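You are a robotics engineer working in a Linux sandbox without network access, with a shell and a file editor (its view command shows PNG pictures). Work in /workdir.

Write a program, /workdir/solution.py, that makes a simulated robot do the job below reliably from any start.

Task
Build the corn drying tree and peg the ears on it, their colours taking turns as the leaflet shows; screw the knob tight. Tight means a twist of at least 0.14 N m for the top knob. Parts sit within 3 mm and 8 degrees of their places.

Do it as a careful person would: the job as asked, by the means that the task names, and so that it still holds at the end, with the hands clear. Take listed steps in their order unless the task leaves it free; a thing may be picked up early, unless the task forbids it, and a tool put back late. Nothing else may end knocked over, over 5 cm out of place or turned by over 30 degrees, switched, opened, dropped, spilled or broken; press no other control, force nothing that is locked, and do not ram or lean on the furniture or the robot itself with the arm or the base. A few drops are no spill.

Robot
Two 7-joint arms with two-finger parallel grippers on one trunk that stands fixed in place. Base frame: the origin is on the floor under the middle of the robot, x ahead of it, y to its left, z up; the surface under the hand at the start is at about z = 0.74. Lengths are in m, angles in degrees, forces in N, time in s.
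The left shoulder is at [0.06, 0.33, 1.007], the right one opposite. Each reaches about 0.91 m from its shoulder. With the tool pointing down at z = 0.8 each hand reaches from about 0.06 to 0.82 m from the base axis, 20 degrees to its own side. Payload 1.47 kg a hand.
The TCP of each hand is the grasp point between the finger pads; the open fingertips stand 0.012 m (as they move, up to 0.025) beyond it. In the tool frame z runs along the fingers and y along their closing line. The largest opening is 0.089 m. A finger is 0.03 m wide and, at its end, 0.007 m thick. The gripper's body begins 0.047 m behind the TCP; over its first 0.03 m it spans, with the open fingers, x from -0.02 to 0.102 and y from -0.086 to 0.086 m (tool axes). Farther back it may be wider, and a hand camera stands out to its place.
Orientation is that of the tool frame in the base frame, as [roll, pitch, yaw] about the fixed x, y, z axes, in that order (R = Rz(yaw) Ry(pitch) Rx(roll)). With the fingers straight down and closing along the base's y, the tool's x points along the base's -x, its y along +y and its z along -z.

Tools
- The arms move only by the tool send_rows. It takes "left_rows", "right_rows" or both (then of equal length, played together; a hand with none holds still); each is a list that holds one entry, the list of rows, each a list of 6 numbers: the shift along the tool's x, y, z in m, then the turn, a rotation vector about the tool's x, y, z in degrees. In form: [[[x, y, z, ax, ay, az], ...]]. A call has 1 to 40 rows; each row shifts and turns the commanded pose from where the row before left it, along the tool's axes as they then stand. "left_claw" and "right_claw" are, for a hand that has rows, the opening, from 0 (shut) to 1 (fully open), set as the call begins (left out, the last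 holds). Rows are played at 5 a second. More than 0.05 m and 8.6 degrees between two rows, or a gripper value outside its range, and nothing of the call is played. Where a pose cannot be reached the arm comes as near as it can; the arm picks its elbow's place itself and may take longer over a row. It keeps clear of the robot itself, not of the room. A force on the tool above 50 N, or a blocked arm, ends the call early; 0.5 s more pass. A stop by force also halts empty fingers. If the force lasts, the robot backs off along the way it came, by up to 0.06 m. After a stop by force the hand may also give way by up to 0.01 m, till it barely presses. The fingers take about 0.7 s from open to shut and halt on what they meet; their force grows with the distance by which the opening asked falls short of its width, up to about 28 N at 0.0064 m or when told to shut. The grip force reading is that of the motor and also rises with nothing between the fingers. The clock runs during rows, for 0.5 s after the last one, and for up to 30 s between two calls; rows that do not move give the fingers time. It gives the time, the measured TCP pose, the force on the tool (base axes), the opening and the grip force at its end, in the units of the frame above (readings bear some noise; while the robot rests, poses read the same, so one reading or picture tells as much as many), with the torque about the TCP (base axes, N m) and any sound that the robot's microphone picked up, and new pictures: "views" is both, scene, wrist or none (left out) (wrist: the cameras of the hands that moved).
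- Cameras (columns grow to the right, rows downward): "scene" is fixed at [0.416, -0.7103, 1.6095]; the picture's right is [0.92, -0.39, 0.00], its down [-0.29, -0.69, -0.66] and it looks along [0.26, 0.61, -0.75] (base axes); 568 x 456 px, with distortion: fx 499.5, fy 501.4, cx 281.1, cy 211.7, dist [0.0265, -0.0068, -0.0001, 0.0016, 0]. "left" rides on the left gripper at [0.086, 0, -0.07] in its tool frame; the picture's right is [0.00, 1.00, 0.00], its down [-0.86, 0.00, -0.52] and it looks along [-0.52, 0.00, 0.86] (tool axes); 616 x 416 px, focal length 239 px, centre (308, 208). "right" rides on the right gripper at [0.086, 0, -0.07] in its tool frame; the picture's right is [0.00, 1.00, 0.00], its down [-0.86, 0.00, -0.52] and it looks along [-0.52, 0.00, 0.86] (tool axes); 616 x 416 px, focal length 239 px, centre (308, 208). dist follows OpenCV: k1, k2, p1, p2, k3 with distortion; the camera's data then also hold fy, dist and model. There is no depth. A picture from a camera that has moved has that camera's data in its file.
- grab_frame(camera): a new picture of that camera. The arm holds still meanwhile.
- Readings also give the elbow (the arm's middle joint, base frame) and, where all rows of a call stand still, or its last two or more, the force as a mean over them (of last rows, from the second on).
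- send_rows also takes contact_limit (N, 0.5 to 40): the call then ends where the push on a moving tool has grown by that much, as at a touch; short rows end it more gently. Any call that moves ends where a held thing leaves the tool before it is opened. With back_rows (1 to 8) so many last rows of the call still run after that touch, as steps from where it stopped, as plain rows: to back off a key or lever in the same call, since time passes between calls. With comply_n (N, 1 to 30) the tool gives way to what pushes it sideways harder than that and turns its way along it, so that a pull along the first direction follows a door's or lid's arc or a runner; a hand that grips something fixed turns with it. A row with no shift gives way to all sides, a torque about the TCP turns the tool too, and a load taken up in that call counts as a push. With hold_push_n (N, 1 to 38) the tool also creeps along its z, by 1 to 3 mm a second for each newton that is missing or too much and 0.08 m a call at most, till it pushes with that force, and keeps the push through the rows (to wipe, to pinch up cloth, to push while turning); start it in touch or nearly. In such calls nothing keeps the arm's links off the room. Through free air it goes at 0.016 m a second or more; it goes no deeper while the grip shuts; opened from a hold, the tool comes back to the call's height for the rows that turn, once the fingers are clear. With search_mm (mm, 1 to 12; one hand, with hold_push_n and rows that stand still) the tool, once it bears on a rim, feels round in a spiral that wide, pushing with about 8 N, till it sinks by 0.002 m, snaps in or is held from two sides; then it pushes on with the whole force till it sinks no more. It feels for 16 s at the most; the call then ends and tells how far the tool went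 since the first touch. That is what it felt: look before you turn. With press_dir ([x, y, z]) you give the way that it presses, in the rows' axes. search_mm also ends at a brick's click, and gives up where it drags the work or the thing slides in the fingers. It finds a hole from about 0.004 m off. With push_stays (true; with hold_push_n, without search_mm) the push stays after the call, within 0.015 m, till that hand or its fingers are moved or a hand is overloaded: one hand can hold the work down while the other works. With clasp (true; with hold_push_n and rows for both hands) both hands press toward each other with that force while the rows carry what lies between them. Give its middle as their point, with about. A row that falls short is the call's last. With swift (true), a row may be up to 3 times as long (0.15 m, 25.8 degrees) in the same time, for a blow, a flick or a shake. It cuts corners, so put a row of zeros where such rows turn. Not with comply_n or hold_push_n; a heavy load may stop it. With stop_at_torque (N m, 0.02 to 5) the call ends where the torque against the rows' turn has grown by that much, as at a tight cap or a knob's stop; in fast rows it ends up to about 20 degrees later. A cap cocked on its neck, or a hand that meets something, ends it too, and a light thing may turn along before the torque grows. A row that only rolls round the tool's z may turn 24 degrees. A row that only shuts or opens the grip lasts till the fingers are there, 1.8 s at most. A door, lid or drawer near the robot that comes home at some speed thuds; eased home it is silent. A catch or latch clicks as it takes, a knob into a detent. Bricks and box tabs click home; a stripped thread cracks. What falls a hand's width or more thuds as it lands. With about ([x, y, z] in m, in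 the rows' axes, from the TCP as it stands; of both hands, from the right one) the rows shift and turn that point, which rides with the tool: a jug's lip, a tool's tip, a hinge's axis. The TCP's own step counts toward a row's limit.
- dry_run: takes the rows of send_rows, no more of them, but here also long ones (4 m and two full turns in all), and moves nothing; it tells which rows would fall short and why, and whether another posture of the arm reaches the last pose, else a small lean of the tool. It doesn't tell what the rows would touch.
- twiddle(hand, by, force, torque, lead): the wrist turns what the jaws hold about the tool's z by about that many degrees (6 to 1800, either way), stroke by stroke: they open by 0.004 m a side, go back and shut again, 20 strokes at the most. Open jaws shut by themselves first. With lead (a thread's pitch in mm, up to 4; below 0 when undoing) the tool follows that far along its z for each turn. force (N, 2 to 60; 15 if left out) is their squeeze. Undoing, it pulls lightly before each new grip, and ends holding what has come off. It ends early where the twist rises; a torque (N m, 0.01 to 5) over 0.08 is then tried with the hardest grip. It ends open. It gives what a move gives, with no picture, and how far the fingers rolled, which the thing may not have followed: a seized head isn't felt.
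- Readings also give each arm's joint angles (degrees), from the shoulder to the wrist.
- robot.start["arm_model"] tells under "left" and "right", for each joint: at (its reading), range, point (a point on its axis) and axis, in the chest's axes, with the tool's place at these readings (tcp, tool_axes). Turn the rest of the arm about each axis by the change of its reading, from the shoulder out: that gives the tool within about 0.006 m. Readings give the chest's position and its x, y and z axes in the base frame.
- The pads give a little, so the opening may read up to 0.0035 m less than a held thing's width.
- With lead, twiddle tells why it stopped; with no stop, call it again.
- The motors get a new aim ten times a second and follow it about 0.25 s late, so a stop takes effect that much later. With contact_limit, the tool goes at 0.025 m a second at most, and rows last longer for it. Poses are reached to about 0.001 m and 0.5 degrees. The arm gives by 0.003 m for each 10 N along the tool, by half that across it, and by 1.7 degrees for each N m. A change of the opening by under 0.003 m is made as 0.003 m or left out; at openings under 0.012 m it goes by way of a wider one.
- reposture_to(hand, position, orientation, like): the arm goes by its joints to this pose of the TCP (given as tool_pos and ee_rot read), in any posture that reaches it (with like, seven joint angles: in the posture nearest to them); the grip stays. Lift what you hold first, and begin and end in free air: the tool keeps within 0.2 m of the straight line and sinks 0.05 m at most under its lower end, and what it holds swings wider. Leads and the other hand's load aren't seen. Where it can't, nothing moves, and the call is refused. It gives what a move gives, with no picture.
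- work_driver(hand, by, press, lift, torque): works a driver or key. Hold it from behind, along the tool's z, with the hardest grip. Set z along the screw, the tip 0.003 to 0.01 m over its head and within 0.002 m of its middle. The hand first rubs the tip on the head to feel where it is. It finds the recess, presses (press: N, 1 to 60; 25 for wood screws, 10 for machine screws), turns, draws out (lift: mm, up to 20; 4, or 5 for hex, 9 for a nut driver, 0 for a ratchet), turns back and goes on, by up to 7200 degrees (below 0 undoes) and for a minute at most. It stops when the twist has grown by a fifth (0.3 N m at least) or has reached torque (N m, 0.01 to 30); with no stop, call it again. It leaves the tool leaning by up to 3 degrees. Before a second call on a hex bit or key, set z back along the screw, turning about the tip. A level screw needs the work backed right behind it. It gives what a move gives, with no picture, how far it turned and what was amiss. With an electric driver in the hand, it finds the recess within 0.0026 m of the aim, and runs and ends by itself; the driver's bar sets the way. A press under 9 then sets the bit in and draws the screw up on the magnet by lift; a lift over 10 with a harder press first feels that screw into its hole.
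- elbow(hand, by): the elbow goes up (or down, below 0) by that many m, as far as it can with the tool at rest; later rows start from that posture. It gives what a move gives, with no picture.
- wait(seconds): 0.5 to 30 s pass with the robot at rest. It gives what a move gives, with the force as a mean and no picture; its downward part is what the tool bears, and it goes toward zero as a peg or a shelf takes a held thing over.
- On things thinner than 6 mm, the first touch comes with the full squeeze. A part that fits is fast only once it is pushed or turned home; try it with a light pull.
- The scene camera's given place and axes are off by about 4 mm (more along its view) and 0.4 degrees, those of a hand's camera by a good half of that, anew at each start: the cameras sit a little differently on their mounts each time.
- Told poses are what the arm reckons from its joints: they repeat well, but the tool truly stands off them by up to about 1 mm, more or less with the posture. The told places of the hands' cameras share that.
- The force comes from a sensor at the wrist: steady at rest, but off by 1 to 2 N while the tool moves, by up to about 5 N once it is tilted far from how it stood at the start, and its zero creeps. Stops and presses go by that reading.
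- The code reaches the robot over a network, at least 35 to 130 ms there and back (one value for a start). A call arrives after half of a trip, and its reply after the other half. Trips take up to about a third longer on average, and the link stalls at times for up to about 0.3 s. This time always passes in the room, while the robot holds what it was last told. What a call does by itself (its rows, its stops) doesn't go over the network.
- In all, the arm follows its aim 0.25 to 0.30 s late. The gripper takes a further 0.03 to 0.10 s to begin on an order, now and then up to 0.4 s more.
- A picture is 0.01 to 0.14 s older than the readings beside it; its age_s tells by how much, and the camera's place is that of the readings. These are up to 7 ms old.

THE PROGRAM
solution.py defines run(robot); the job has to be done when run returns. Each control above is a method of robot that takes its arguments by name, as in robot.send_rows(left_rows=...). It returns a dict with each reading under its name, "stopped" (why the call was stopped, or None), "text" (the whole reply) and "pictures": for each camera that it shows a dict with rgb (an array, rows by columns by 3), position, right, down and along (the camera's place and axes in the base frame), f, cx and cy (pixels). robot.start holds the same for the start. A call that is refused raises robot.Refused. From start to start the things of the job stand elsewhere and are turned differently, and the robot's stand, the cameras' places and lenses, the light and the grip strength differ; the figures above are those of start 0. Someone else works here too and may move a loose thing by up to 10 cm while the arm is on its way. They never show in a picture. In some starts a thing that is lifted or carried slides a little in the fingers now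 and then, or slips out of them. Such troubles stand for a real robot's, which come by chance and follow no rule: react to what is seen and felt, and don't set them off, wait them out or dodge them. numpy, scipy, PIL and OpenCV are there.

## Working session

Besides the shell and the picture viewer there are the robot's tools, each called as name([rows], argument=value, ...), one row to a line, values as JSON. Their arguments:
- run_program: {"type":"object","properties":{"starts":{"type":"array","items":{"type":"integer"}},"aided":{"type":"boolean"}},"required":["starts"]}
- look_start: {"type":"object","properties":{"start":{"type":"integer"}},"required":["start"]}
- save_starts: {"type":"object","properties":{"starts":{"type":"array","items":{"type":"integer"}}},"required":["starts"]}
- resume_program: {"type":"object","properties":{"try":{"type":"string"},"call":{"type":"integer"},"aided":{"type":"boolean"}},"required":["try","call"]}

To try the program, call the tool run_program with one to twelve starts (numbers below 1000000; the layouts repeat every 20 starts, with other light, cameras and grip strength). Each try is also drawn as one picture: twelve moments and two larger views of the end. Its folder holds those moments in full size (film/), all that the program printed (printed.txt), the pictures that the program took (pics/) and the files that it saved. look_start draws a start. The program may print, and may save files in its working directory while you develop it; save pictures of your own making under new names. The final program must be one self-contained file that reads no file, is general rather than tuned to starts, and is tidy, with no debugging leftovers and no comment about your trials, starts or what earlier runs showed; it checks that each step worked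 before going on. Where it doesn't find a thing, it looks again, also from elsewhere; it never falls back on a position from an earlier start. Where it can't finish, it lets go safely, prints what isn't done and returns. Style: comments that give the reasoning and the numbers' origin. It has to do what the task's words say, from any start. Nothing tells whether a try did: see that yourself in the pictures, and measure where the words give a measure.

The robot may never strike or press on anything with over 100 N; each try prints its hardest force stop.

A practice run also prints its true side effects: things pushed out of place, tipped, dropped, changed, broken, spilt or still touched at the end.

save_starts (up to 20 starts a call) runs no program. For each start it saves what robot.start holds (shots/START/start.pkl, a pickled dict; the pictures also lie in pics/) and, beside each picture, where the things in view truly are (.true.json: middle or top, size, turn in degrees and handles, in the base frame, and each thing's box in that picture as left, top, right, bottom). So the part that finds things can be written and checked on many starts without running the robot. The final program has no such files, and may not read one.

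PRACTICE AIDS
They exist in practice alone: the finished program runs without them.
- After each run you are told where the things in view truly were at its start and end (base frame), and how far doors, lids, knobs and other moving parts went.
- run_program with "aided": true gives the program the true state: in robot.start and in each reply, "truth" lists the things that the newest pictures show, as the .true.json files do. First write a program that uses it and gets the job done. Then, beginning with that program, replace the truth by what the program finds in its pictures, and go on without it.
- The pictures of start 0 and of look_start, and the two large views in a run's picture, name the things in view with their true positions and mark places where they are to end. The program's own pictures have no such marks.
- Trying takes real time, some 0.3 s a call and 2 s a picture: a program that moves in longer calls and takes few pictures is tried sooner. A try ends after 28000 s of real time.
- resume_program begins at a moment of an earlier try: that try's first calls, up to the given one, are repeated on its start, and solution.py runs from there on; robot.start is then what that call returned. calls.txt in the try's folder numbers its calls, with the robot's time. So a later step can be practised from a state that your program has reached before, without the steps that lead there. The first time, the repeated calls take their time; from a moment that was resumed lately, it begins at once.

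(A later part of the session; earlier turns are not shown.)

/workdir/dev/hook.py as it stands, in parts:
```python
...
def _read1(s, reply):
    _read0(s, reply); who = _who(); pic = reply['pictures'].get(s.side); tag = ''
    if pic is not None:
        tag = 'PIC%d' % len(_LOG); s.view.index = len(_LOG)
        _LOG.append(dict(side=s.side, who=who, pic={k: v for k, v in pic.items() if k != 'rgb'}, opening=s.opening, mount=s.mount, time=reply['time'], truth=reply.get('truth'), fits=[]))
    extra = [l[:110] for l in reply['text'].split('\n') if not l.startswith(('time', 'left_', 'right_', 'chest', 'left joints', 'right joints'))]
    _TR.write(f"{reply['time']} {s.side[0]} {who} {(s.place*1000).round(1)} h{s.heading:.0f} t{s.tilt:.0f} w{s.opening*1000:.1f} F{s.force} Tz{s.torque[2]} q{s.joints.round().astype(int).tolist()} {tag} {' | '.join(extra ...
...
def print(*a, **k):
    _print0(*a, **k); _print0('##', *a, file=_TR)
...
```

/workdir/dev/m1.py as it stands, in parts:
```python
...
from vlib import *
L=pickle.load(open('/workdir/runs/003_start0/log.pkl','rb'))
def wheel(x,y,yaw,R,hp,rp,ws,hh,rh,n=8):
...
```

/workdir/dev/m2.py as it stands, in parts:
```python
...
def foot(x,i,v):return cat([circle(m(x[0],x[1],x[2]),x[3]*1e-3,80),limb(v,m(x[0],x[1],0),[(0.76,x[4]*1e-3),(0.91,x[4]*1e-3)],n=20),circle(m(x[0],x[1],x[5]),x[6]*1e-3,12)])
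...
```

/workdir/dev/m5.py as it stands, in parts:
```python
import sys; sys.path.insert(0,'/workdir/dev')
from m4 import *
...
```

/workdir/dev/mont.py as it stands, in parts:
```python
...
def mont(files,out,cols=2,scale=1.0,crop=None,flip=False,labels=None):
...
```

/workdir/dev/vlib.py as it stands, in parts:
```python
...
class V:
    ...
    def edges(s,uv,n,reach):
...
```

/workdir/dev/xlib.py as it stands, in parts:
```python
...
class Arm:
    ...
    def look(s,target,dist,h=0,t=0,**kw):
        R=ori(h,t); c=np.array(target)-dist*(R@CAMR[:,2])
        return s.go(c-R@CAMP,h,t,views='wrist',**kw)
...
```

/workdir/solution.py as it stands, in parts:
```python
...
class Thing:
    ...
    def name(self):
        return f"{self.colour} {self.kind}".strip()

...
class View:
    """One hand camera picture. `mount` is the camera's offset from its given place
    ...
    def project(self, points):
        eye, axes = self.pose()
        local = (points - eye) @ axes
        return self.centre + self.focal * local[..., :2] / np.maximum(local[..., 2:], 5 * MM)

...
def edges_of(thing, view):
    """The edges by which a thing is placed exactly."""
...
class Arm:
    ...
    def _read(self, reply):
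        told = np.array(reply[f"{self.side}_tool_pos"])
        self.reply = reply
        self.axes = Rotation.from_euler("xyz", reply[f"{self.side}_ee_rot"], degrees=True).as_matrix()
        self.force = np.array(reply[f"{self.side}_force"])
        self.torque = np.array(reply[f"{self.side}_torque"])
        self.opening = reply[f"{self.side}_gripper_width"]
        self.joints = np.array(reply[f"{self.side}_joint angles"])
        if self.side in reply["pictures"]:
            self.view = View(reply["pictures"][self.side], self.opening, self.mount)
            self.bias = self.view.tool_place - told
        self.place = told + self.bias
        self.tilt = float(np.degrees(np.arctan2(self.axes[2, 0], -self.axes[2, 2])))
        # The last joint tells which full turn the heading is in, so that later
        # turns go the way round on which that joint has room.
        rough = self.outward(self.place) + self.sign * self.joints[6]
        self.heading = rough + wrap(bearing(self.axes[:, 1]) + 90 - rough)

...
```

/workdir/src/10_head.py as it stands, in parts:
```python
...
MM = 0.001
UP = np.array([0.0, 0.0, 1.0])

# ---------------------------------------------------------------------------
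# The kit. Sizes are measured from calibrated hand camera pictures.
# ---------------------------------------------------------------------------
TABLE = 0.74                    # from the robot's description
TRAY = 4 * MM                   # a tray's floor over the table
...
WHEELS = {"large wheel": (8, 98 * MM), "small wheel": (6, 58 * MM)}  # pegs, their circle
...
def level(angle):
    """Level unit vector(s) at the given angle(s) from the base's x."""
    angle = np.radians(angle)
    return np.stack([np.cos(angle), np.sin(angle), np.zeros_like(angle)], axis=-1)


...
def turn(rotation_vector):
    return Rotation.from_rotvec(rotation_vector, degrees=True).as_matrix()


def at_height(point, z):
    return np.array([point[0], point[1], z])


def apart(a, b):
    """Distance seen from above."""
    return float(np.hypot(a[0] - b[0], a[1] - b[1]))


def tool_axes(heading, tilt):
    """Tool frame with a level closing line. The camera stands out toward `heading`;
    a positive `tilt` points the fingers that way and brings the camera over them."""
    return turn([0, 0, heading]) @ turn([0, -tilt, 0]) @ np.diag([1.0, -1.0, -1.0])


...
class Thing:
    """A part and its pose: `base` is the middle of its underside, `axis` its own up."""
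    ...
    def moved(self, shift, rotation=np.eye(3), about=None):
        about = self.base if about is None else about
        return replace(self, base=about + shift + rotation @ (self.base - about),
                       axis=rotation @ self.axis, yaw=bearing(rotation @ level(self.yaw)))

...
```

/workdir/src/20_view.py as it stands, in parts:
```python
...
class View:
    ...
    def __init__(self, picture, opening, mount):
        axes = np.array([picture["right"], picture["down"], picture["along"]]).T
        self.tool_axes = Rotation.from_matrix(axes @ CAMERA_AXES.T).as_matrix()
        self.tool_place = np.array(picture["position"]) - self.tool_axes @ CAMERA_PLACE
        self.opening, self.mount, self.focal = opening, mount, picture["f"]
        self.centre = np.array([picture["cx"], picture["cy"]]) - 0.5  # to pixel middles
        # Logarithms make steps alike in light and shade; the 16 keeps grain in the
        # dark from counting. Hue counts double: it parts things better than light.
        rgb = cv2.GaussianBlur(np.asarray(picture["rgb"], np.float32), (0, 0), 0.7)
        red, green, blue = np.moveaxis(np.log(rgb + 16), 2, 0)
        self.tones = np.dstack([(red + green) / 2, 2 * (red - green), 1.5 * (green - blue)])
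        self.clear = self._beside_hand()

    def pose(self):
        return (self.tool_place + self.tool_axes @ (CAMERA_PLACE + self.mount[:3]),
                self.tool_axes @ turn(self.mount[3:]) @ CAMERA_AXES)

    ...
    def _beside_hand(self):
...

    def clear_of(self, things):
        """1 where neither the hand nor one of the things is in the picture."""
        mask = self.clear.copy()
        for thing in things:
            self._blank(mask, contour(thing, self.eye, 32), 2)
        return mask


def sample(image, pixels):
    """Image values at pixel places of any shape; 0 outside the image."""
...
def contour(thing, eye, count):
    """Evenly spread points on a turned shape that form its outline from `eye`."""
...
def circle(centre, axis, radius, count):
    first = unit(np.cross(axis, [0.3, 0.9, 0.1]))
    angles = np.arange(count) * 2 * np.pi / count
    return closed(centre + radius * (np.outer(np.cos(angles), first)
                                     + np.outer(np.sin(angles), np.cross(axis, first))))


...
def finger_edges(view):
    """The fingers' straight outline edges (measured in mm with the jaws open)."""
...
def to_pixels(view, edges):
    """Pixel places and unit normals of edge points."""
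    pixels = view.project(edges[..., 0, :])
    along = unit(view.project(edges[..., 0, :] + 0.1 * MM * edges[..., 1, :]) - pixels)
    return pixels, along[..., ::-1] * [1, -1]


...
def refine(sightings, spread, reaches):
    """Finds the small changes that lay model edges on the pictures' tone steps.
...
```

View /workdir/v/a.png

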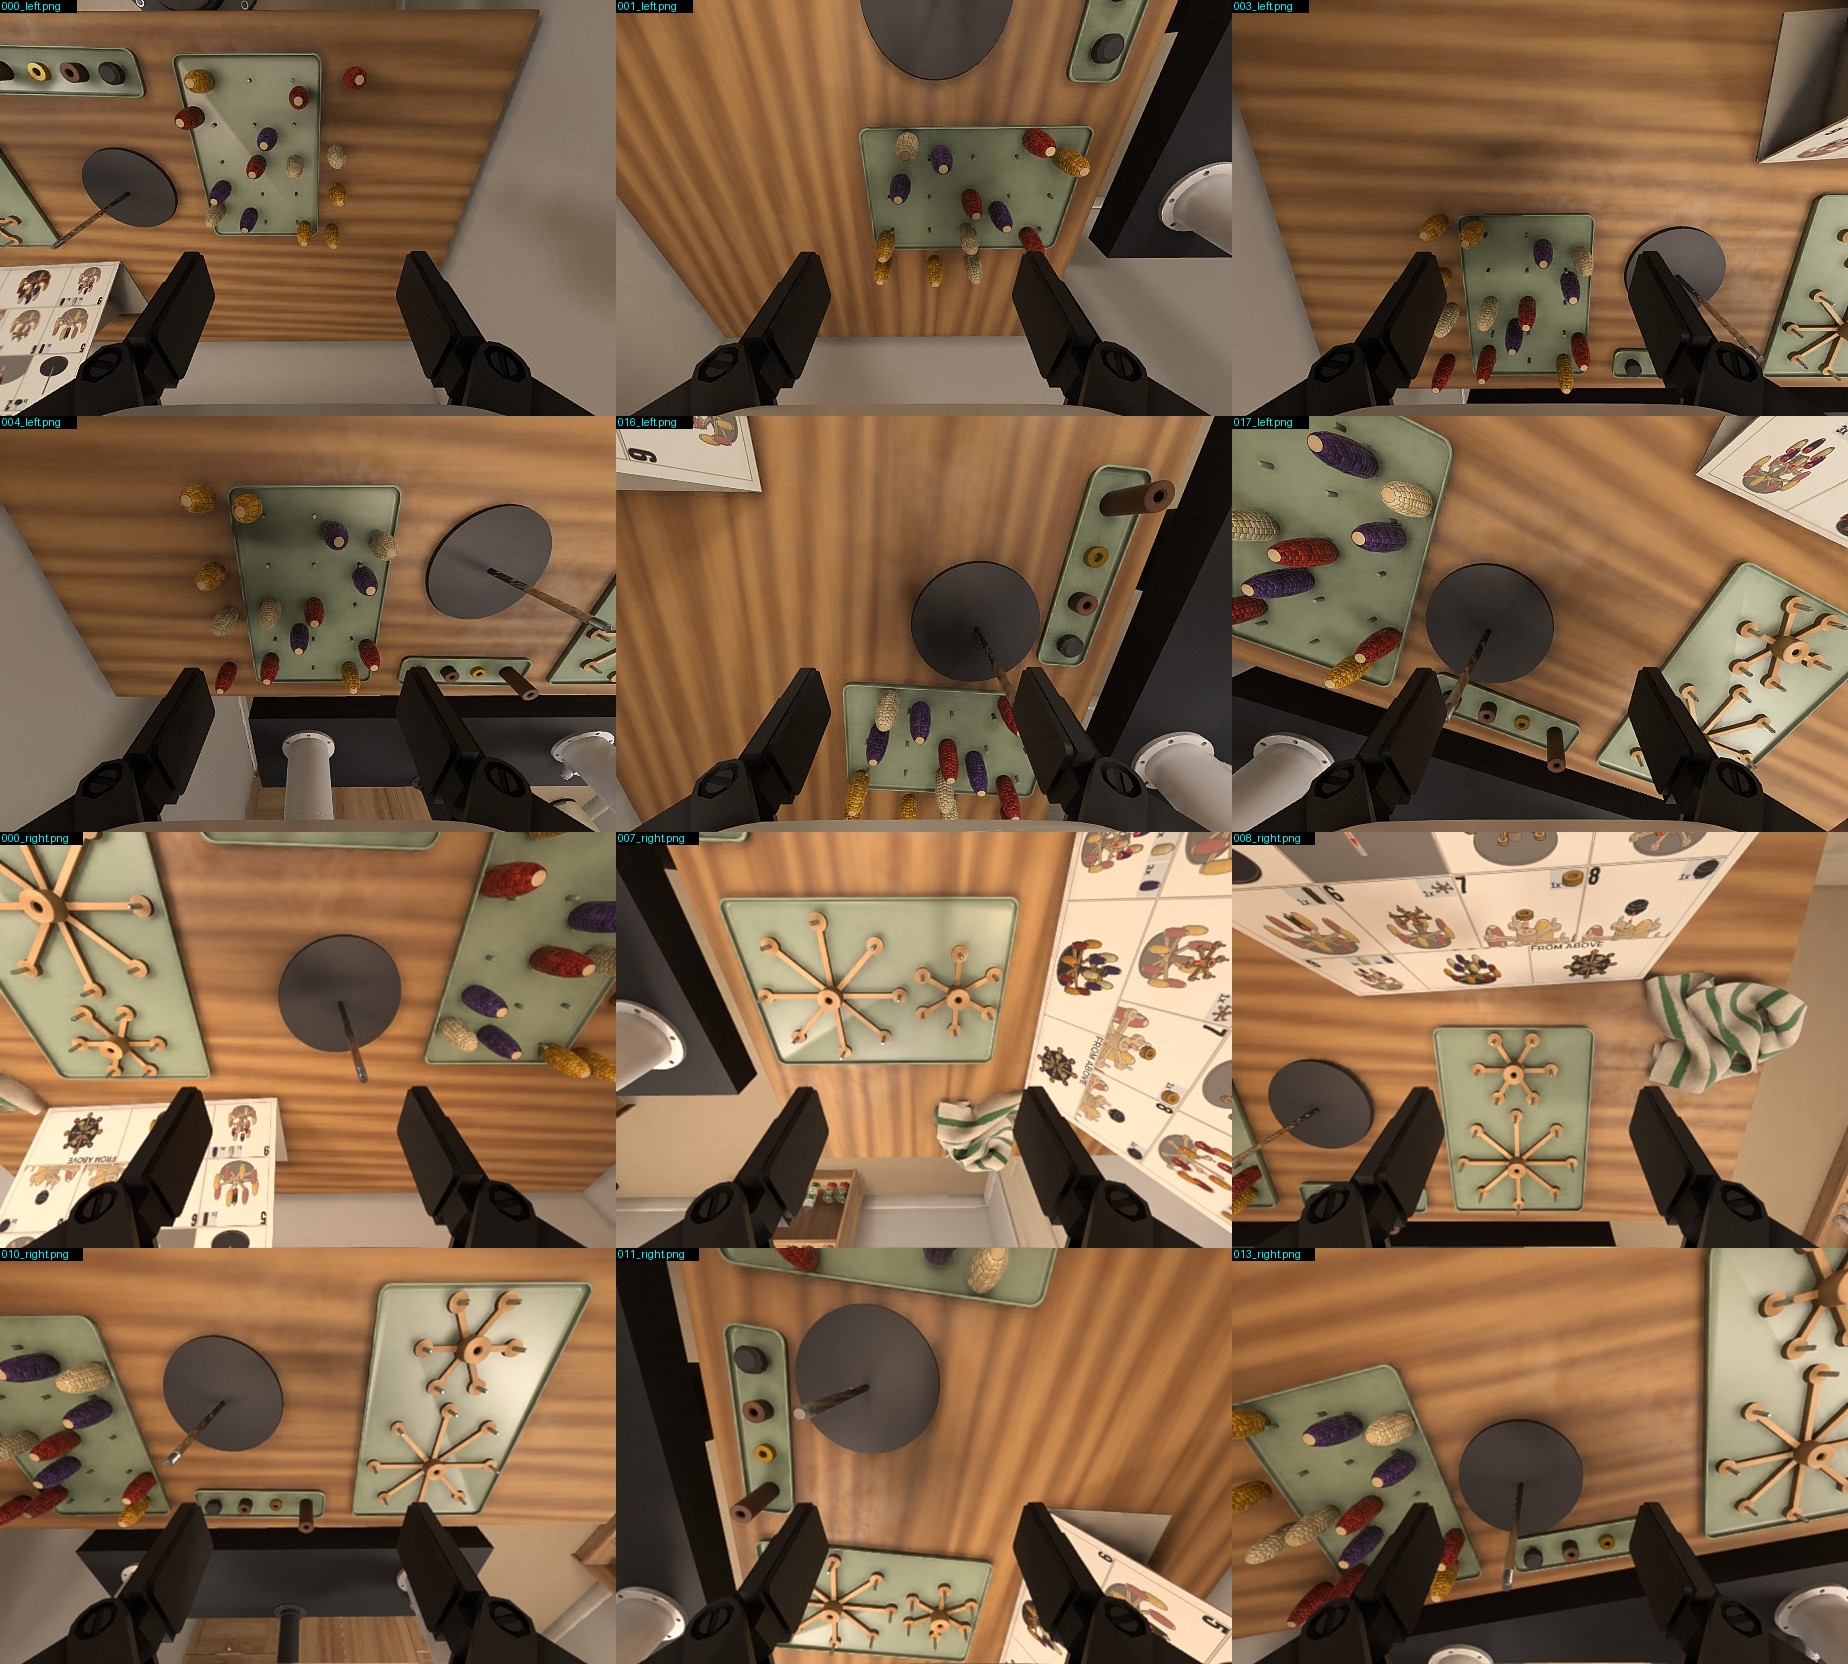

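```bash
cd /workdir && cat > build.sh <<'EOF'
#!/bin/sh
# ./build.sh [final]
cat src/*.py > lib_dev.py
if [ "$1" = final ]; then cat src/*.py > solution.py; else cat src/*.py $1 dev/hook.py > solution.py; fi
python3 -m py_compile solution.py && wc -l solution.py
EOF
chmod +x build.sh; cat src/*.py > lib_dev.py
cat > dev/data.py <<'EOF'
import sys,pickle,json,glob,os,time
sys.path.insert(0,'/workdir');sys.path.insert(0,'/workdir/dev')
os.system('cat /workdir/src/*.py > /workdir/lib_dev.py')
from lib_dev import *
import lib_dev
from PIL import Image
from mont import mont
np.set_printoptions(precision=3,suppress=True,linewidth=200)
def shot(n):
    s=pickle.load(open(f'/workdir/shots/{n}/start.pkl','rb'));out={};truth={}
    for f in glob.glob(f'/workdir/shots/{n}/pics/*.true.json'):
        j=json.load(open(f))
        for t in (j['things'] if isinstance(j,dict) else j): truth[t['name']]=t
    for side in('left','right'):
        v=View(s['pictures'][side],s[side+'_gripper_width'],np.zeros(6));v.rgb=np.array(s['pictures'][side]['rgb']);v.side=side;out[side]=v
    return out,truth
def runlog(d,fresh=False,only=None):
    d=d if os.path.isdir(d) else sorted(glob.glob('/workdir/runs/'+d))[-1]
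    log=pickle.load(open(d+'/log.pkl','rb'));files={s:sorted(glob.glob(f'{d}/pics/*_{s}.png'),key=lambda f:int(os.path.basename(f).split('_')[0])) for s in('left','right')}
    mounts={s:np.zeros(6) for s in files};views=[]
    for i,e in enumerate(log):
        f=files[e['side']].pop(0)
        if only is not None and i not in only: views.append(None);continue
        rgb=np.array(Image.open(f).convert('RGB'))
        v=View({**e['pic'],'rgb':rgb},e['opening'],mounts[e['side']] if fresh else e['mount']);v.rgb=rgb;v.side=e['side'];v.e=e;v.index=i;v.file=f;views.append(v)
    return views
def draw(v,things,s=1,col=(0,255,255),im=None,text=True):
    im=cv2.resize(v.rgb,None,fx=s,fy=s,interpolation=cv2.INTER_CUBIC) if im is None else im
    for t in things:
        e=edges_of(t,v) if isinstance(t,Thing) else t
        p=(v.project(e[:,0])+0.5)*s-0.5
        for q in p:
            x,y=int(round(q[0])),int(round(q[1]))
            if 0<=x<im.shape[1] and 0<=y<im.shape[0]: im[y:y+(2 if s>=3 else 1),x:x+(2 if s>=3 else 1)]=col
        if text and isinstance(t,Thing) and np.abs(p).max()<1e4: cv2.putText(im,f'{t.name[:3]}{t.score:.2f}'.replace('0.','.'),tuple(int(a) for a in p.max(0)),0,0.35,col,1)
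    return im
EOF
cat > dev/t1.py <<'EOF'
from data import *
vs,tr=shot(0)
for k,t in tr.items(): print(t)
ims=[shot(n)[0]['left'].rgb for n in range(20)]
mont(ims,'v/a.png',5,0.6)
EOF
python3 dev/t1.py | cut -c1-250
```

```text
{'name': 'drying tree foot', 'centre': [0.616, -0.098, 0.827], 'size': [0.17, 0.17, 0.174], 'yaw': -176.0, 'tilt': 0, 'foot_top_z': [0.74, 0.914], 'box': [102, 185, 212, 299]}
{'name': 'short spacer', 'centre': [0.448, -0.064, 0.754], 'size': [0.026, 0.026, 0.02], 'yaw': -91.0, 'tilt': 0, 'foot_top_z': [0.744, 0.764], 'box': [141, 129, 166, 149]}
{'name': 'large peg wheel', 'centre': [0.538, -0.357, 0.758], 'size': [0.218, 0.218, 0.028], 'yaw': -91.0, 'tilt': 0, 'foot_top_z': [0.744, 0.772], 'box': [0, 145, 75, 242]}
{'name': 'yellow corn ear', 'centre': [0.627, 0.386, 0.772], 'size': [0.031, 0.031, 0.064], 'yaw': 38.0, 'tilt': 0, 'foot_top_z': [0.74, 0.804], 'box': [408, 223, 433, 252]}
{'name': 'red corn ear', 'centre': [0.595, 0.154, 0.776], 'size': [0.031, 0.031, 0.064], 'yaw': -90.0, 'tilt': 0, 'foot_top_z': [0.744, 0.808], 'box': [288, 210, 305, 239]}
{'name': 'long spacer', 'centre': [0.445, -0.177, 0.774], 'size': [0.026, 0.026, 0.06], 'yaw': -91.0, 'tilt': 0, 'foot_top_z': [0.744, 0.804], 'box': [39, 127, 94, 156]}
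{'name': 'small peg wheel', 'centre': [0.72, -0.36, 0.758], 'size': [0.138, 0.122, 0.028], 'yaw': -91.0, 'tilt': 0, 'foot_top_z': [0.744, 0.772], 'box': [21, 242, 95, 290]}
{'name': 'purple corn ear', 'centre': [0.513, 0.278, 0.776], 'size': [0.031, 0.031, 0.064], 'yaw': -67.0, 'tilt': 0, 'foot_top_z': [0.744, 0.808], 'box': [360, 168, 383, 196]}
{'name': 'cream corn ear', 'centre': [0.634, 0.295, 0.776], 'size': [0.031, 0.031, 0.064], 'yaw': 119.0, 'tilt': 0, 'foot_top_z': [0.744, 0.808], 'box': [362, 227, 382, 256]}
```

View /workdir/v/a.png

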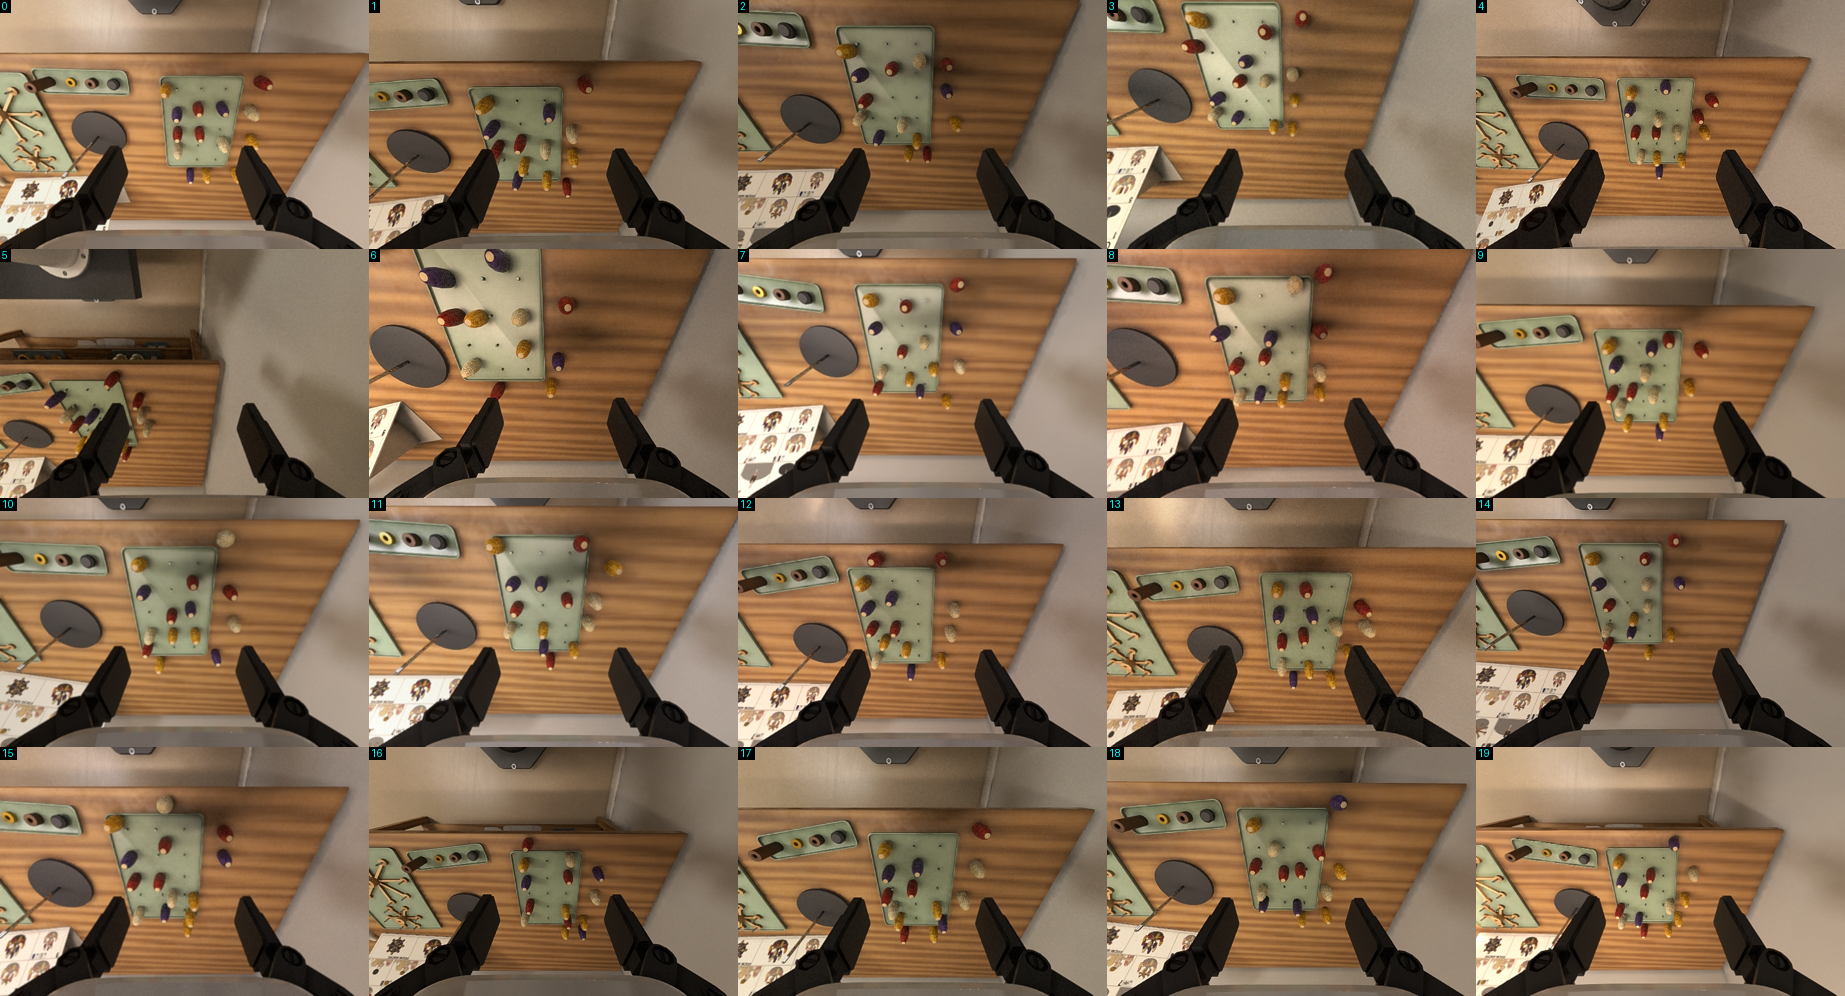

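```bash
cd /workdir && cat >> dev/data.py <<'EOF'
NAMES={'drying tree foot':'foot','short spacer':'short spacer','long spacer':'long spacer','large peg wheel':'large wheel','small peg wheel':'small wheel','brass collar':'washer','top knob':'knob'}
def tothing(t):
    n=t['name'];b=np.array([*t['centre'][:2],t['foot_top_z'][0]])
    if 'corn ear' in n: return Thing('ear',b,colour=n.split()[0])
    if n in NAMES: return Thing(NAMES[n],b,yaw=t['yaw'])
def truths(lst):
    out=[]
    for t in lst:
        x=tothing(t)
        if x and not any(o.kind==x.kind and apart(o.base,x.base)<0.005 for o in out): out.append(x)
    return out
def shottruth(n):
    l=[]
    for f in glob.glob(f'/workdir/shots/{n}/pics/*.true.json'):
        j=json.load(open(f));l+=(j['things'] if isinstance(j,dict) else j)
    return truths(l)
EOF
cat > dev/t1.py <<'EOF'
from data import *
import collections
S=collections.defaultdict(list)
for n in range(20):
    vs,_=shot(n);T=shottruth(n)
    ss=[t for t in T if t.kind=='short spacer'];ls=[t for t in T if t.kind=='long spacer']
    if ss and ls and not any(t.kind=='knob' for t in T):
        T+=[Thing('washer',(ss[0].base+ls[0].base)/2),Thing('knob',ss[0].base+(ss[0].base-ls[0].base)*0.52)]
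    for v in vs.values():
        g=np.stack(np.meshgrid(np.arange(0.35,0.85,0.01),np.arange(-0.6,0.6,0.01),[0.74]),-1).reshape(-1,3);p=v.project(g);ok=sample(v.clear,p)>0.99
        tn=sample(v.tones,p)[ok];w=np.median(tn[(tn[:,1]>0.4)&(tn[:,2]>0.3)],0);S['wood'].append(np.r_[w,w])
        for t in T:
            if t.kind in WHEELS: pts=t.base+UP*0.026+0.011*level(np.arange(0,360,30))
            else:
                c=contour(t,v.eye,24);pts=np.vstack([t.middle+(c-t.middle)*k for k in(0.3,0.5,0.7)])
            p=v.project(pts);m=v.clear_of([o for o in T if o is not t and o.kind=='ear' and np.linalg.norm(o.base-v.eye)<np.linalg.norm(t.base-v.eye)])
            if (sample(m,p)>0.99).mean()<0.9: continue
            a=np.median(sample(v.tones,p),0);S[t.name].append(np.r_[a,a-w])
for k,a in S.items():
    a=np.array(a);print(k,len(a),'\n   raw',np.percentile(a[:,:3],[2,50,98],axis=0).T.round(2).tolist(),'\n   rel',np.percentile(a[:,3:],[2,50,98],axis=0).T.round(2).tolist())
EOF
python3 dev/t1.py
```

```text
wood 40 
   raw [[4.73, 4.96, 5.22], [0.48, 0.66, 0.73], [0.56, 0.64, 0.69]] 
   rel [[4.73, 4.96, 5.22], [0.48, 0.66, 0.73], [0.56, 0.64, 0.69]]
foot 35 
   raw [[4.27, 4.48, 4.67], [0.03, 0.21, 0.28], [0.04, 0.13, 0.18]] 
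   rel [[-0.6, -0.52, -0.36], [-0.49, -0.45, -0.42], [-0.55, -0.52, -0.5]]
short spacer 35 
   raw [[3.91, 4.48, 4.87], [0.4, 0.55, 0.64], [0.22, 0.39, 0.51]] 
   rel [[-0.96, -0.44, -0.3], [-0.23, -0.09, -0.04], [-0.37, -0.25, -0.16]]
red ear 123 
   raw [[3.97, 4.27, 4.58], [1.16, 1.61, 1.84], [0.24, 0.37, 0.48]] 
   rel [[-0.96, -0.68, -0.47], [0.53, 0.95, 1.17], [-0.34, -0.28, -0.18]]
yellow ear 121 
   raw [[4.58, 4.88, 5.13], [0.57, 0.72, 0.82], [1.3, 1.53, 1.69]] 
   rel [[-0.29, -0.1, 0.08], [-0.01, 0.06, 0.13], [0.66, 0.88, 1.06]]
long spacer 24 
   raw [[3.91, 4.31, 4.67], [0.4, 0.61, 0.67], [0.28, 0.45, 0.6]] 
   rel [[-0.96, -0.64, -0.36], [-0.13, -0.06, -0.01], [-0.31, -0.19, -0.06]]
small wheel 12 
   raw [[5.15, 5.23, 5.43], [0.32, 0.5, 0.58], [0.45, 0.56, 0.6]] 
   rel [[0.17, 0.35, 0.42], [-0.29, -0.17, -0.11], [-0.14, -0.09, -0.05]]
purple ear 60 
   raw [[3.88, 4.11, 4.34], [0.29, 0.5, 0.64], [-0.5, -0.36, -0.16]] 
   rel [[-1.07, -0.87, -0.71], [-0.27, -0.16, -0.04], [-1.11, -1.0, -0.82]]
cream ear 31 
   raw [[4.7, 4.99, 5.29], [0.07, 0.3, 0.44], [0.37, 0.49, 0.56]] 
   rel [[-0.2, 0.05, 0.23], [-0.41, -0.35, -0.25], [-0.21, -0.15, -0.12]]
washer 32 
   raw [[4.67, 5.09, 5.46], [0.07, 0.5, 0.62], [0.52, 1.2, 1.36]] 
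   rel [[-0.27, 0.17, 0.46], [-0.55, -0.15, -0.06], [-0.1, 0.58, 0.7]]
knob 37 
   raw [[3.98, 4.33, 4.66], [-0.0, 0.19, 0.26], [0.05, 0.13, 0.23]] 
   rel [[-0.88, -0.59, -0.46], [-0.52, -0.48, -0.43], [-0.54, -0.51, -0.43]]
large wheel 20 
   raw [[5.07, 5.3, 5.48], [0.34, 0.52, 0.61], [0.44, 0.56, 0.65]] 
   rel [[0.18, 0.31, 0.47], [-0.18, -0.13, -0.09], [-0.15, -0.08, 0.01]]
```

```bash
cd /workdir && python3 - <<'EOF'
import re
s=open('src/20_view.py').read()
s=s.replace('''        self.clear = self._beside_hand()

''','''        self.clear = self._beside_hand()
        self.tones -= self._table_tone()
        self.grain = self._edge_directions()

''')
s=s.replace('''    def clear_of(self, things):''','''    def _table_tone(self):
        """The wood serves as the reference for exposure and colour cast."""
        pixels = self.project(grid(np.array([0.6, 0, TABLE]), 0.6, 10 * MM))
        tones = sample(self.tones, pixels)[sample(self.clear, pixels) > 0.99]
        wood = tones[(np.abs(tones - WOOD_TONE)[:, 1:] < 0.25).all(axis=1)]
        return np.median(wood, axis=0) if len(wood) > 30 else WOOD_TONE

    def _edge_directions(self):
        """Cosine and sine of twice each pixel's edge normal, fading out on faint edges."""
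        across, down = (cv2.Sobel(self.tones, -1, dx, 1 - dx, scale=1 / 8) for dx in (1, 0))
        xx, yy, xy = (cv2.GaussianBlur((a * b).sum(axis=2), (0, 0), 0.8)
                      for a, b in ((across, across), (down, down), (across, down)))
        return np.dstack([xx - yy, 2 * xy]) / (xx + yy + 0.03 ** 2)[..., None]

    def clear_of(self, things):''')
open('src/20_view.py','w').write(s)
s=open('src/10_head.py').read()
s=s.replace('''
# ---------------------------------------------------------------------------
# The hand,''','''# Tones as (lightness, redness, yellowness), see View: that of the table's wood, and
# each thing's difference from it with the spread that light and shade give it.
WOOD_TONE = np.array([4.96, 0.64, 0.64], np.float32)
TONES = {"red ear": ((-0.7, 0.9, -0.28), (0.5, 0.35, 0.2)),
         "yellow ear": ((-0.1, 0.06, 0.88), (0.5, 0.18, 0.3)),
         "purple ear": ((-0.87, -0.16, -1.0), (0.5, 0.2, 0.22)),
         "cream ear": ((0.05, -0.35, -0.15), (0.5, 0.12, 0.12)),
         "short spacer": ((-0.6, -0.1, -0.24), (0.5, 0.15, 0.14)),
         "long spacer": ((-0.7, -0.08, -0.2), (0.5, 0.15, 0.14)),
         "washer": ((0.0, -0.18, 0.5), (0.6, 0.25, 0.35)),
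         "knob": ((-0.7, -0.48, -0.51), (0.5, 0.12, 0.12)),
         "foot": ((-0.55, -0.46, -0.52), (0.5, 0.12, 0.12)),
         "large wheel": ((0.1, -0.12, -0.05), (0.6, 0.15, 0.15)),
         "small wheel": ((0.1, -0.12, -0.05), (0.6, 0.15, 0.15))}

# ---------------------------------------------------------------------------
# The hand,''')
s=s.replace('''def tool_axes(heading, tilt):''','''def grid(centre, radius, step):
    """Points that cover a level disc."""
    steps = np.arange(-(radius // step), radius // step + 1) * step
    offsets = np.stack(np.meshgrid(steps, steps, [0.0]), axis=-1).reshape(-1, 3)
    return centre + offsets[np.linalg.norm(offsets, axis=1) <= radius]


def tool_axes(heading, tilt):''')
open('src/10_head.py','w').write(s)
EOF
cat > src/30_find.py <<'EOF'
# ---------------------------------------------------------------------------
# Finding things
# ---------------------------------------------------------------------------
def settle(thing, views, others=(), shift=(4, 4, 2), lean=0.0, reaches=(5, 3, 2, 2)):
    """The thing's exact pose from a rough one. `shift` (mm) and `lean` say how far
    off that may be; `others` may hide parts of it."""
    masks = [view.clear_of(other for other in others if hides(other, thing, view.eye))
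             for view in views]

    def changed(change):
        return thing.moved(change[:3], turn(change[3:]), thing.middle)

    def sightings(change):
        return [(view, edges_of(changed(change), view), mask) for view, mask in zip(views, masks)]

    spin = 4.0 if thing.kind in WHEELS or thing.lean > 45 else 0.0
    change, share = refine(sightings, [*np.multiply(shift, MM), lean, lean, spin], reaches)
    return replace(changed(change), score=share)


def hides(other, thing, eye):
    if thing.kind in WHEELS or thing.kind == "foot":    # flat and wide: all above hides it
        return other.middle[2] > thing.middle[2]
    return apart(other.middle, eye) < apart(thing.middle, eye) - MM


def calibrate(views, foot=None):
    """Finds how the camera sits on its mount. The fingers' outlines fix its place;
    the foot, seen from several sides, also fixes its direction."""
    mount, first = views[0].mount, views[0]
    everywhere = np.ones_like(first.clear)
    if foot is None:
        shifts = np.array(list(itertools.product(np.arange(-7, 7.1, 1.0) * MM, repeat=3)))
        matches = edge_match(first, finger_edges(first), -shifts @ first.tool_axes.T, everywhere)[0]
        mount[:] = [*shifts[np.argmax(matches)], 0, 0, 0]
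    before = mount.copy()

    def sightings(change):
        mount[:] = before + change[:6]
        seen = [(view, finger_edges(view), everywhere) for view in views]
        if foot is not None:
            seen += [(view, edges_of(foot.moved(change[6:]), view), view.clear) for view in views]
        return seen

    angle = 0.02 if foot is None else 0.3
    spread = [3 * MM] * 3 + [angle] * 3 + [3 * MM, 3 * MM, MM]
    change, _ = refine(sightings, spread, (4, 3, 2, 2))
    mount[:] = before + change[:6]


def edge_match(view, edges, shifts, mask):
    """For each shift of the edges: how well the picture's edges run along them (1 at
    best, 0 by chance) times the share of them in sight, and that share."""
    x, y = to_pixels(view, edges)[1].T
    pixels = view.project(edges[:, 0] + shifts[:, None])
    visible = sample(mask, pixels)
    match = (sample(view.grain, pixels) * np.c_[x * x - y * y, 2 * x * y]).sum(axis=2)
    return (match * visible).mean(axis=1), visible.mean(axis=1)


def likeness(tones, name):
    usual, spread = TONES[name]
    return np.exp(-0.5 * (((tones - np.float32(usual)) / np.float32(spread)) ** 2).sum(axis=-1))


def support(thing, views, shifts=np.zeros((1, 3)), masks=None):
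    """How well outline and colour bear out the thing at each shift, 0 to 1."""
    sums = np.zeros((4, len(shifts)))
    for view, mask in zip(views, masks or [view.clear for view in views]):
        sums[:2] += edge_match(view, edges_of(thing, view), shifts, mask)
        inside = thing.middle + 0.6 * (contour(thing, view.eye, 12) - thing.middle)
        pixels = view.project(inside + shifts[:, None])
        visible = sample(mask, pixels)
        sums[2:] += ((likeness(sample(view.tones, pixels), thing.name) * visible).mean(axis=1),
                     visible.mean(axis=1))
    outline, colour = sums[::2] / np.maximum(sums[1::2], 0.7)   # a glimpse is no proof
    return outline * np.minimum(colour / 0.45, 1)


def resting(name, lying):
    """The ways a thing may rest, halfway between table and tray, its middle at x = y = 0."""
    colour, kind = name.split() if name.endswith(" ear") else ("", name)
    thing = Thing(kind, UP * (TABLE + (0 if kind == "foot" else TRAY / 2)), colour=colour)
    if kind in WHEELS:
        count, reach = WHEELS[kind]
        return [replace(thing, yaw=yaw) for yaw in np.arange(0, 360 / count, 0.3 / reach)]
    if not lying:
        return [thing]
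    return [replace(thing, base=thing.base + thing.radius * UP - axis * thing.height / 2, axis=axis)
            for axis in level(np.arange(0, 360, 15))]


def find(models, views, centre, radius, least=0.3):
    """Sweeps the models over a disc of the table; returns the matches, best first."""
    name, middle = models[0].name, models[0].middle
    spots = grid(at_height(centre, 0), radius, 2.5 * MM)
    # Only spots that show the thing's colour in most pictures are worth a closer look.
    votes, voters = np.zeros((2, len(spots)))
    for view in views:
        alike = cv2.dilate(cv2.blur(likeness(view.tones, name), (3, 3)), np.ones((9, 9)))
        pixels = view.project(spots + middle)
        votes += sample(view.clear * (alike > 0.4), pixels)
        voters += sample(view.clear, pixels)
    spots = spots[votes > 0.55 * voters]
    if name in WHEELS:      # colour tells little here, so the hub's round top narrows it down
        top = circle(models[0].base + models[0].height * UP, UP, models[0].radius, 16)
        match, seen = sum(np.array(edge_match(view, top + [centre * [1, 1, 0], [0, 0, 0]],
                                              spots - centre * [1, 1, 0], view.clear)) for view in views)
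        spots = spots[np.argsort(-match / np.maximum(seen, 1))[:150]]
    matches = []
    tiles = np.round(spots / (40 * MM))     # the outline hardly changes within a tile
    for tile in np.unique(tiles, axis=0):
        within = spots[(tiles == tile).all(axis=1)]
        for model in models:
            placed, shifts = model.moved(within.mean(axis=0)), within - within.mean(axis=0)
            scores = support(placed, views, shifts)
            matches += [replace(placed.moved(shifts[index]), score=scores[index])
                        for index in np.argsort(-scores)[:12] if scores[index] > least]
    return distinct(matches)


def distinct(things):
    """Of things that would take up the same room, keeps the best supported."""
    kept = []
    for thing in sorted(things, key=lambda thing: -thing.score):
        if all(apart(thing.middle, other.middle) > 0.85 * (thing.radius + other.radius)
               for other in kept):
            kept.append(thing)
    return kept


EOF
cat > dev/t2.py <<'EOF'
from data import *
ims=[]
for st in (23,27,29,36):
    V=runlog(f'006_start{st}',fresh=True)
    T=truths([t for v in V[:8] for t in v.e['truth']])
    t0=time.time()
    for i in(0,1): calibrate([V[i]]);print(st,V[i].side,V[i].mount*[1e3,1e3,1e3,1,1,1],round(time.time()-t0,1))
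    allf={'l':[],'r':[]}
    for name in TONES:
        t0=time.time();ear=name.endswith(' ear')
        vs=V[2:5] if ear else V[5:8]
        f=find(resting(name,False),vs,np.array([0.58,0.25 if ear else -0.2,0]),0.42,0.2);allf['l' if ear else 'r']+=f
        def err(x):
            d=[apart(x.base,t.base) for t in T if t.name==x.name];return f'{min(d)*1e3:.0f}' if d else '?'
        print('  ',name,round(time.time()-t0,1),' '.join(f'{x.score:.2f}({err(x)})' for x in f[:8]))
    ims+=[draw(V[4],allf['l']),draw(V[7],allf['r'])]
mont(ims,'v/a.png',2,1.2)
EOF
python3 dev/t2.py
```

```text
23 left [-1.217  1.129  2.53  -0.008  0.     0.005] 0.1
23 right [-1.204  1.483  4.726 -0.006  0.     0.004] 0.1
   red ear 0.1 0.88(2) 0.86(5) 0.82(3) 0.77(3)
   yellow ear 0.1 0.78(2) 0.78(3) 0.74(3) 0.73(2)
   purple ear 0.1 0.79(77) 0.76(2) 0.75(3)
   cream ear 0.2 0.65(3) 0.59(183) 0.57(71) 0.21(555)
   short spacer 0.3 0.68(4) 0.43(464) 0.39(127) 0.22(515) 0.20(619) 0.20(507)
   long spacer 0.3 0.60(1) 0.22(112)
   washer 0.1 0.87(?) 0.73(?) 0.30(?)
   knob 0.2 0.61(?) 0.28(?) 0.21(?) 0.20(?)
   foot 0.2 0.83(2)
   large wheel 0.8 0.78(3)
   small wheel 0.6 0.73(0) 0.29(185)
27 left [ 0.894  1.837 -0.728 -0.005  0.001  0.003] 0.0
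27 right [-0.453 -0.547  2.855 -0.005 -0.     0.004] 0.1
   red ear 0.1 0.84(1) 0.84(0) 0.79(1) 0.78(2)
   yellow ear 0.1 0.84(1) 0.80(3) 0.76(3) 0.74(2)
   purple ear 0.1 0.85(1) 0.84(211) 0.82(2)
   cream ear 0.3 0.69(133) 0.67(0) 0.63(235) 0.24(599)
   short spacer 0.4 0.75(6) 0.38(136) 0.29(88) 0.28(477) 0.25(406) 0.21(584)
   long spacer 0.3 0.77(2) 0.43(136) 0.32(112) 0.25(79) 0.22(432)
   washer 0.1 0.89(?) 0.22(?)
   knob 0.1 0.76(?) 0.24(?) 0.22(?)
   foot 0.2 0.85(1)
   large wheel 0.8 0.80(1)
   small wheel 0.6 0.78(3) 0.27(183)
29 left [ 0.538  1.121 -0.088 -0.002 -0.     0.   ] 0.0
29 right [ 1.235  2.489 -0.6   -0.006  0.     0.003] 0.1
   red ear 0.1 0.86(2) 0.80(2) 0.77(2) 0.71(1)
   yellow ear 0.1 0.87(2) 0.85(1) 0.85(3) 0.82(2)
   purple ear 0.1 0.87(2) 0.84(1) 0.73(103)
   cream ear 0.3 0.70(114) 0.69(1) 0.69(1)
   short spacer 0.3 0.92(3) 0.43(114) 0.33(131) 0.31(228) 0.29(161) 0.21(553)
   long spacer 0.2 0.81(1) 0.35(112) 0.20(444)
   washer 0.1 0.91(?) 0.53(?) 0.40(?) 0.37(?) 0.35(?) 0.33(?) 0.24(?)
   knob 0.2 0.89(?)
   foot 0.3 0.89(3)
   large wheel 0.6 0.64(3)
   small wheel 0.5 0.71(1) 0.31(180)
36 left [ 0.6    1.526 -0.32  -0.004 -0.     0.002] 0.0
36 right [-0.49   0.707 -2.062  0.    -0.    -0.   ] 0.1
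   red ear 0.1 0.87(1) 0.82(1) 0.81(1) 0.78(3)
   yellow ear 0.1 0.85(1) 0.83(3) 0.82(1) 0.80(0)
   purple ear 0.1 0.84(1) 0.83(1) 0.79(229)
   cream ear 0.4 0.70(1) 0.61(274) 0.58(175) 0.32(408) 0.20(462)
   short spacer 0.4 0.86(1) 0.61(113) 0.37(536) 0.32(246) 0.29(170) 0.27(491) 0.25(236) 0.21(130)
   long spacer 0.3 0.81(1) 0.38(448) 0.26(112) 0.26(279) 0.26(252) 0.23(298) 0.23(442) 0.21(485)
   washer 0.1 0.91(?) 0.40(?) 0.31(?)
   knob 0.2 0.82(?) 0.38(?) 0.33(?) 0.27(?) 0.20(?)
   foot 0.3 0.89(1)
   large wheel 0.8 0.79(3)
   small wheel 0.6 0.73(2) 0.28(183)
```

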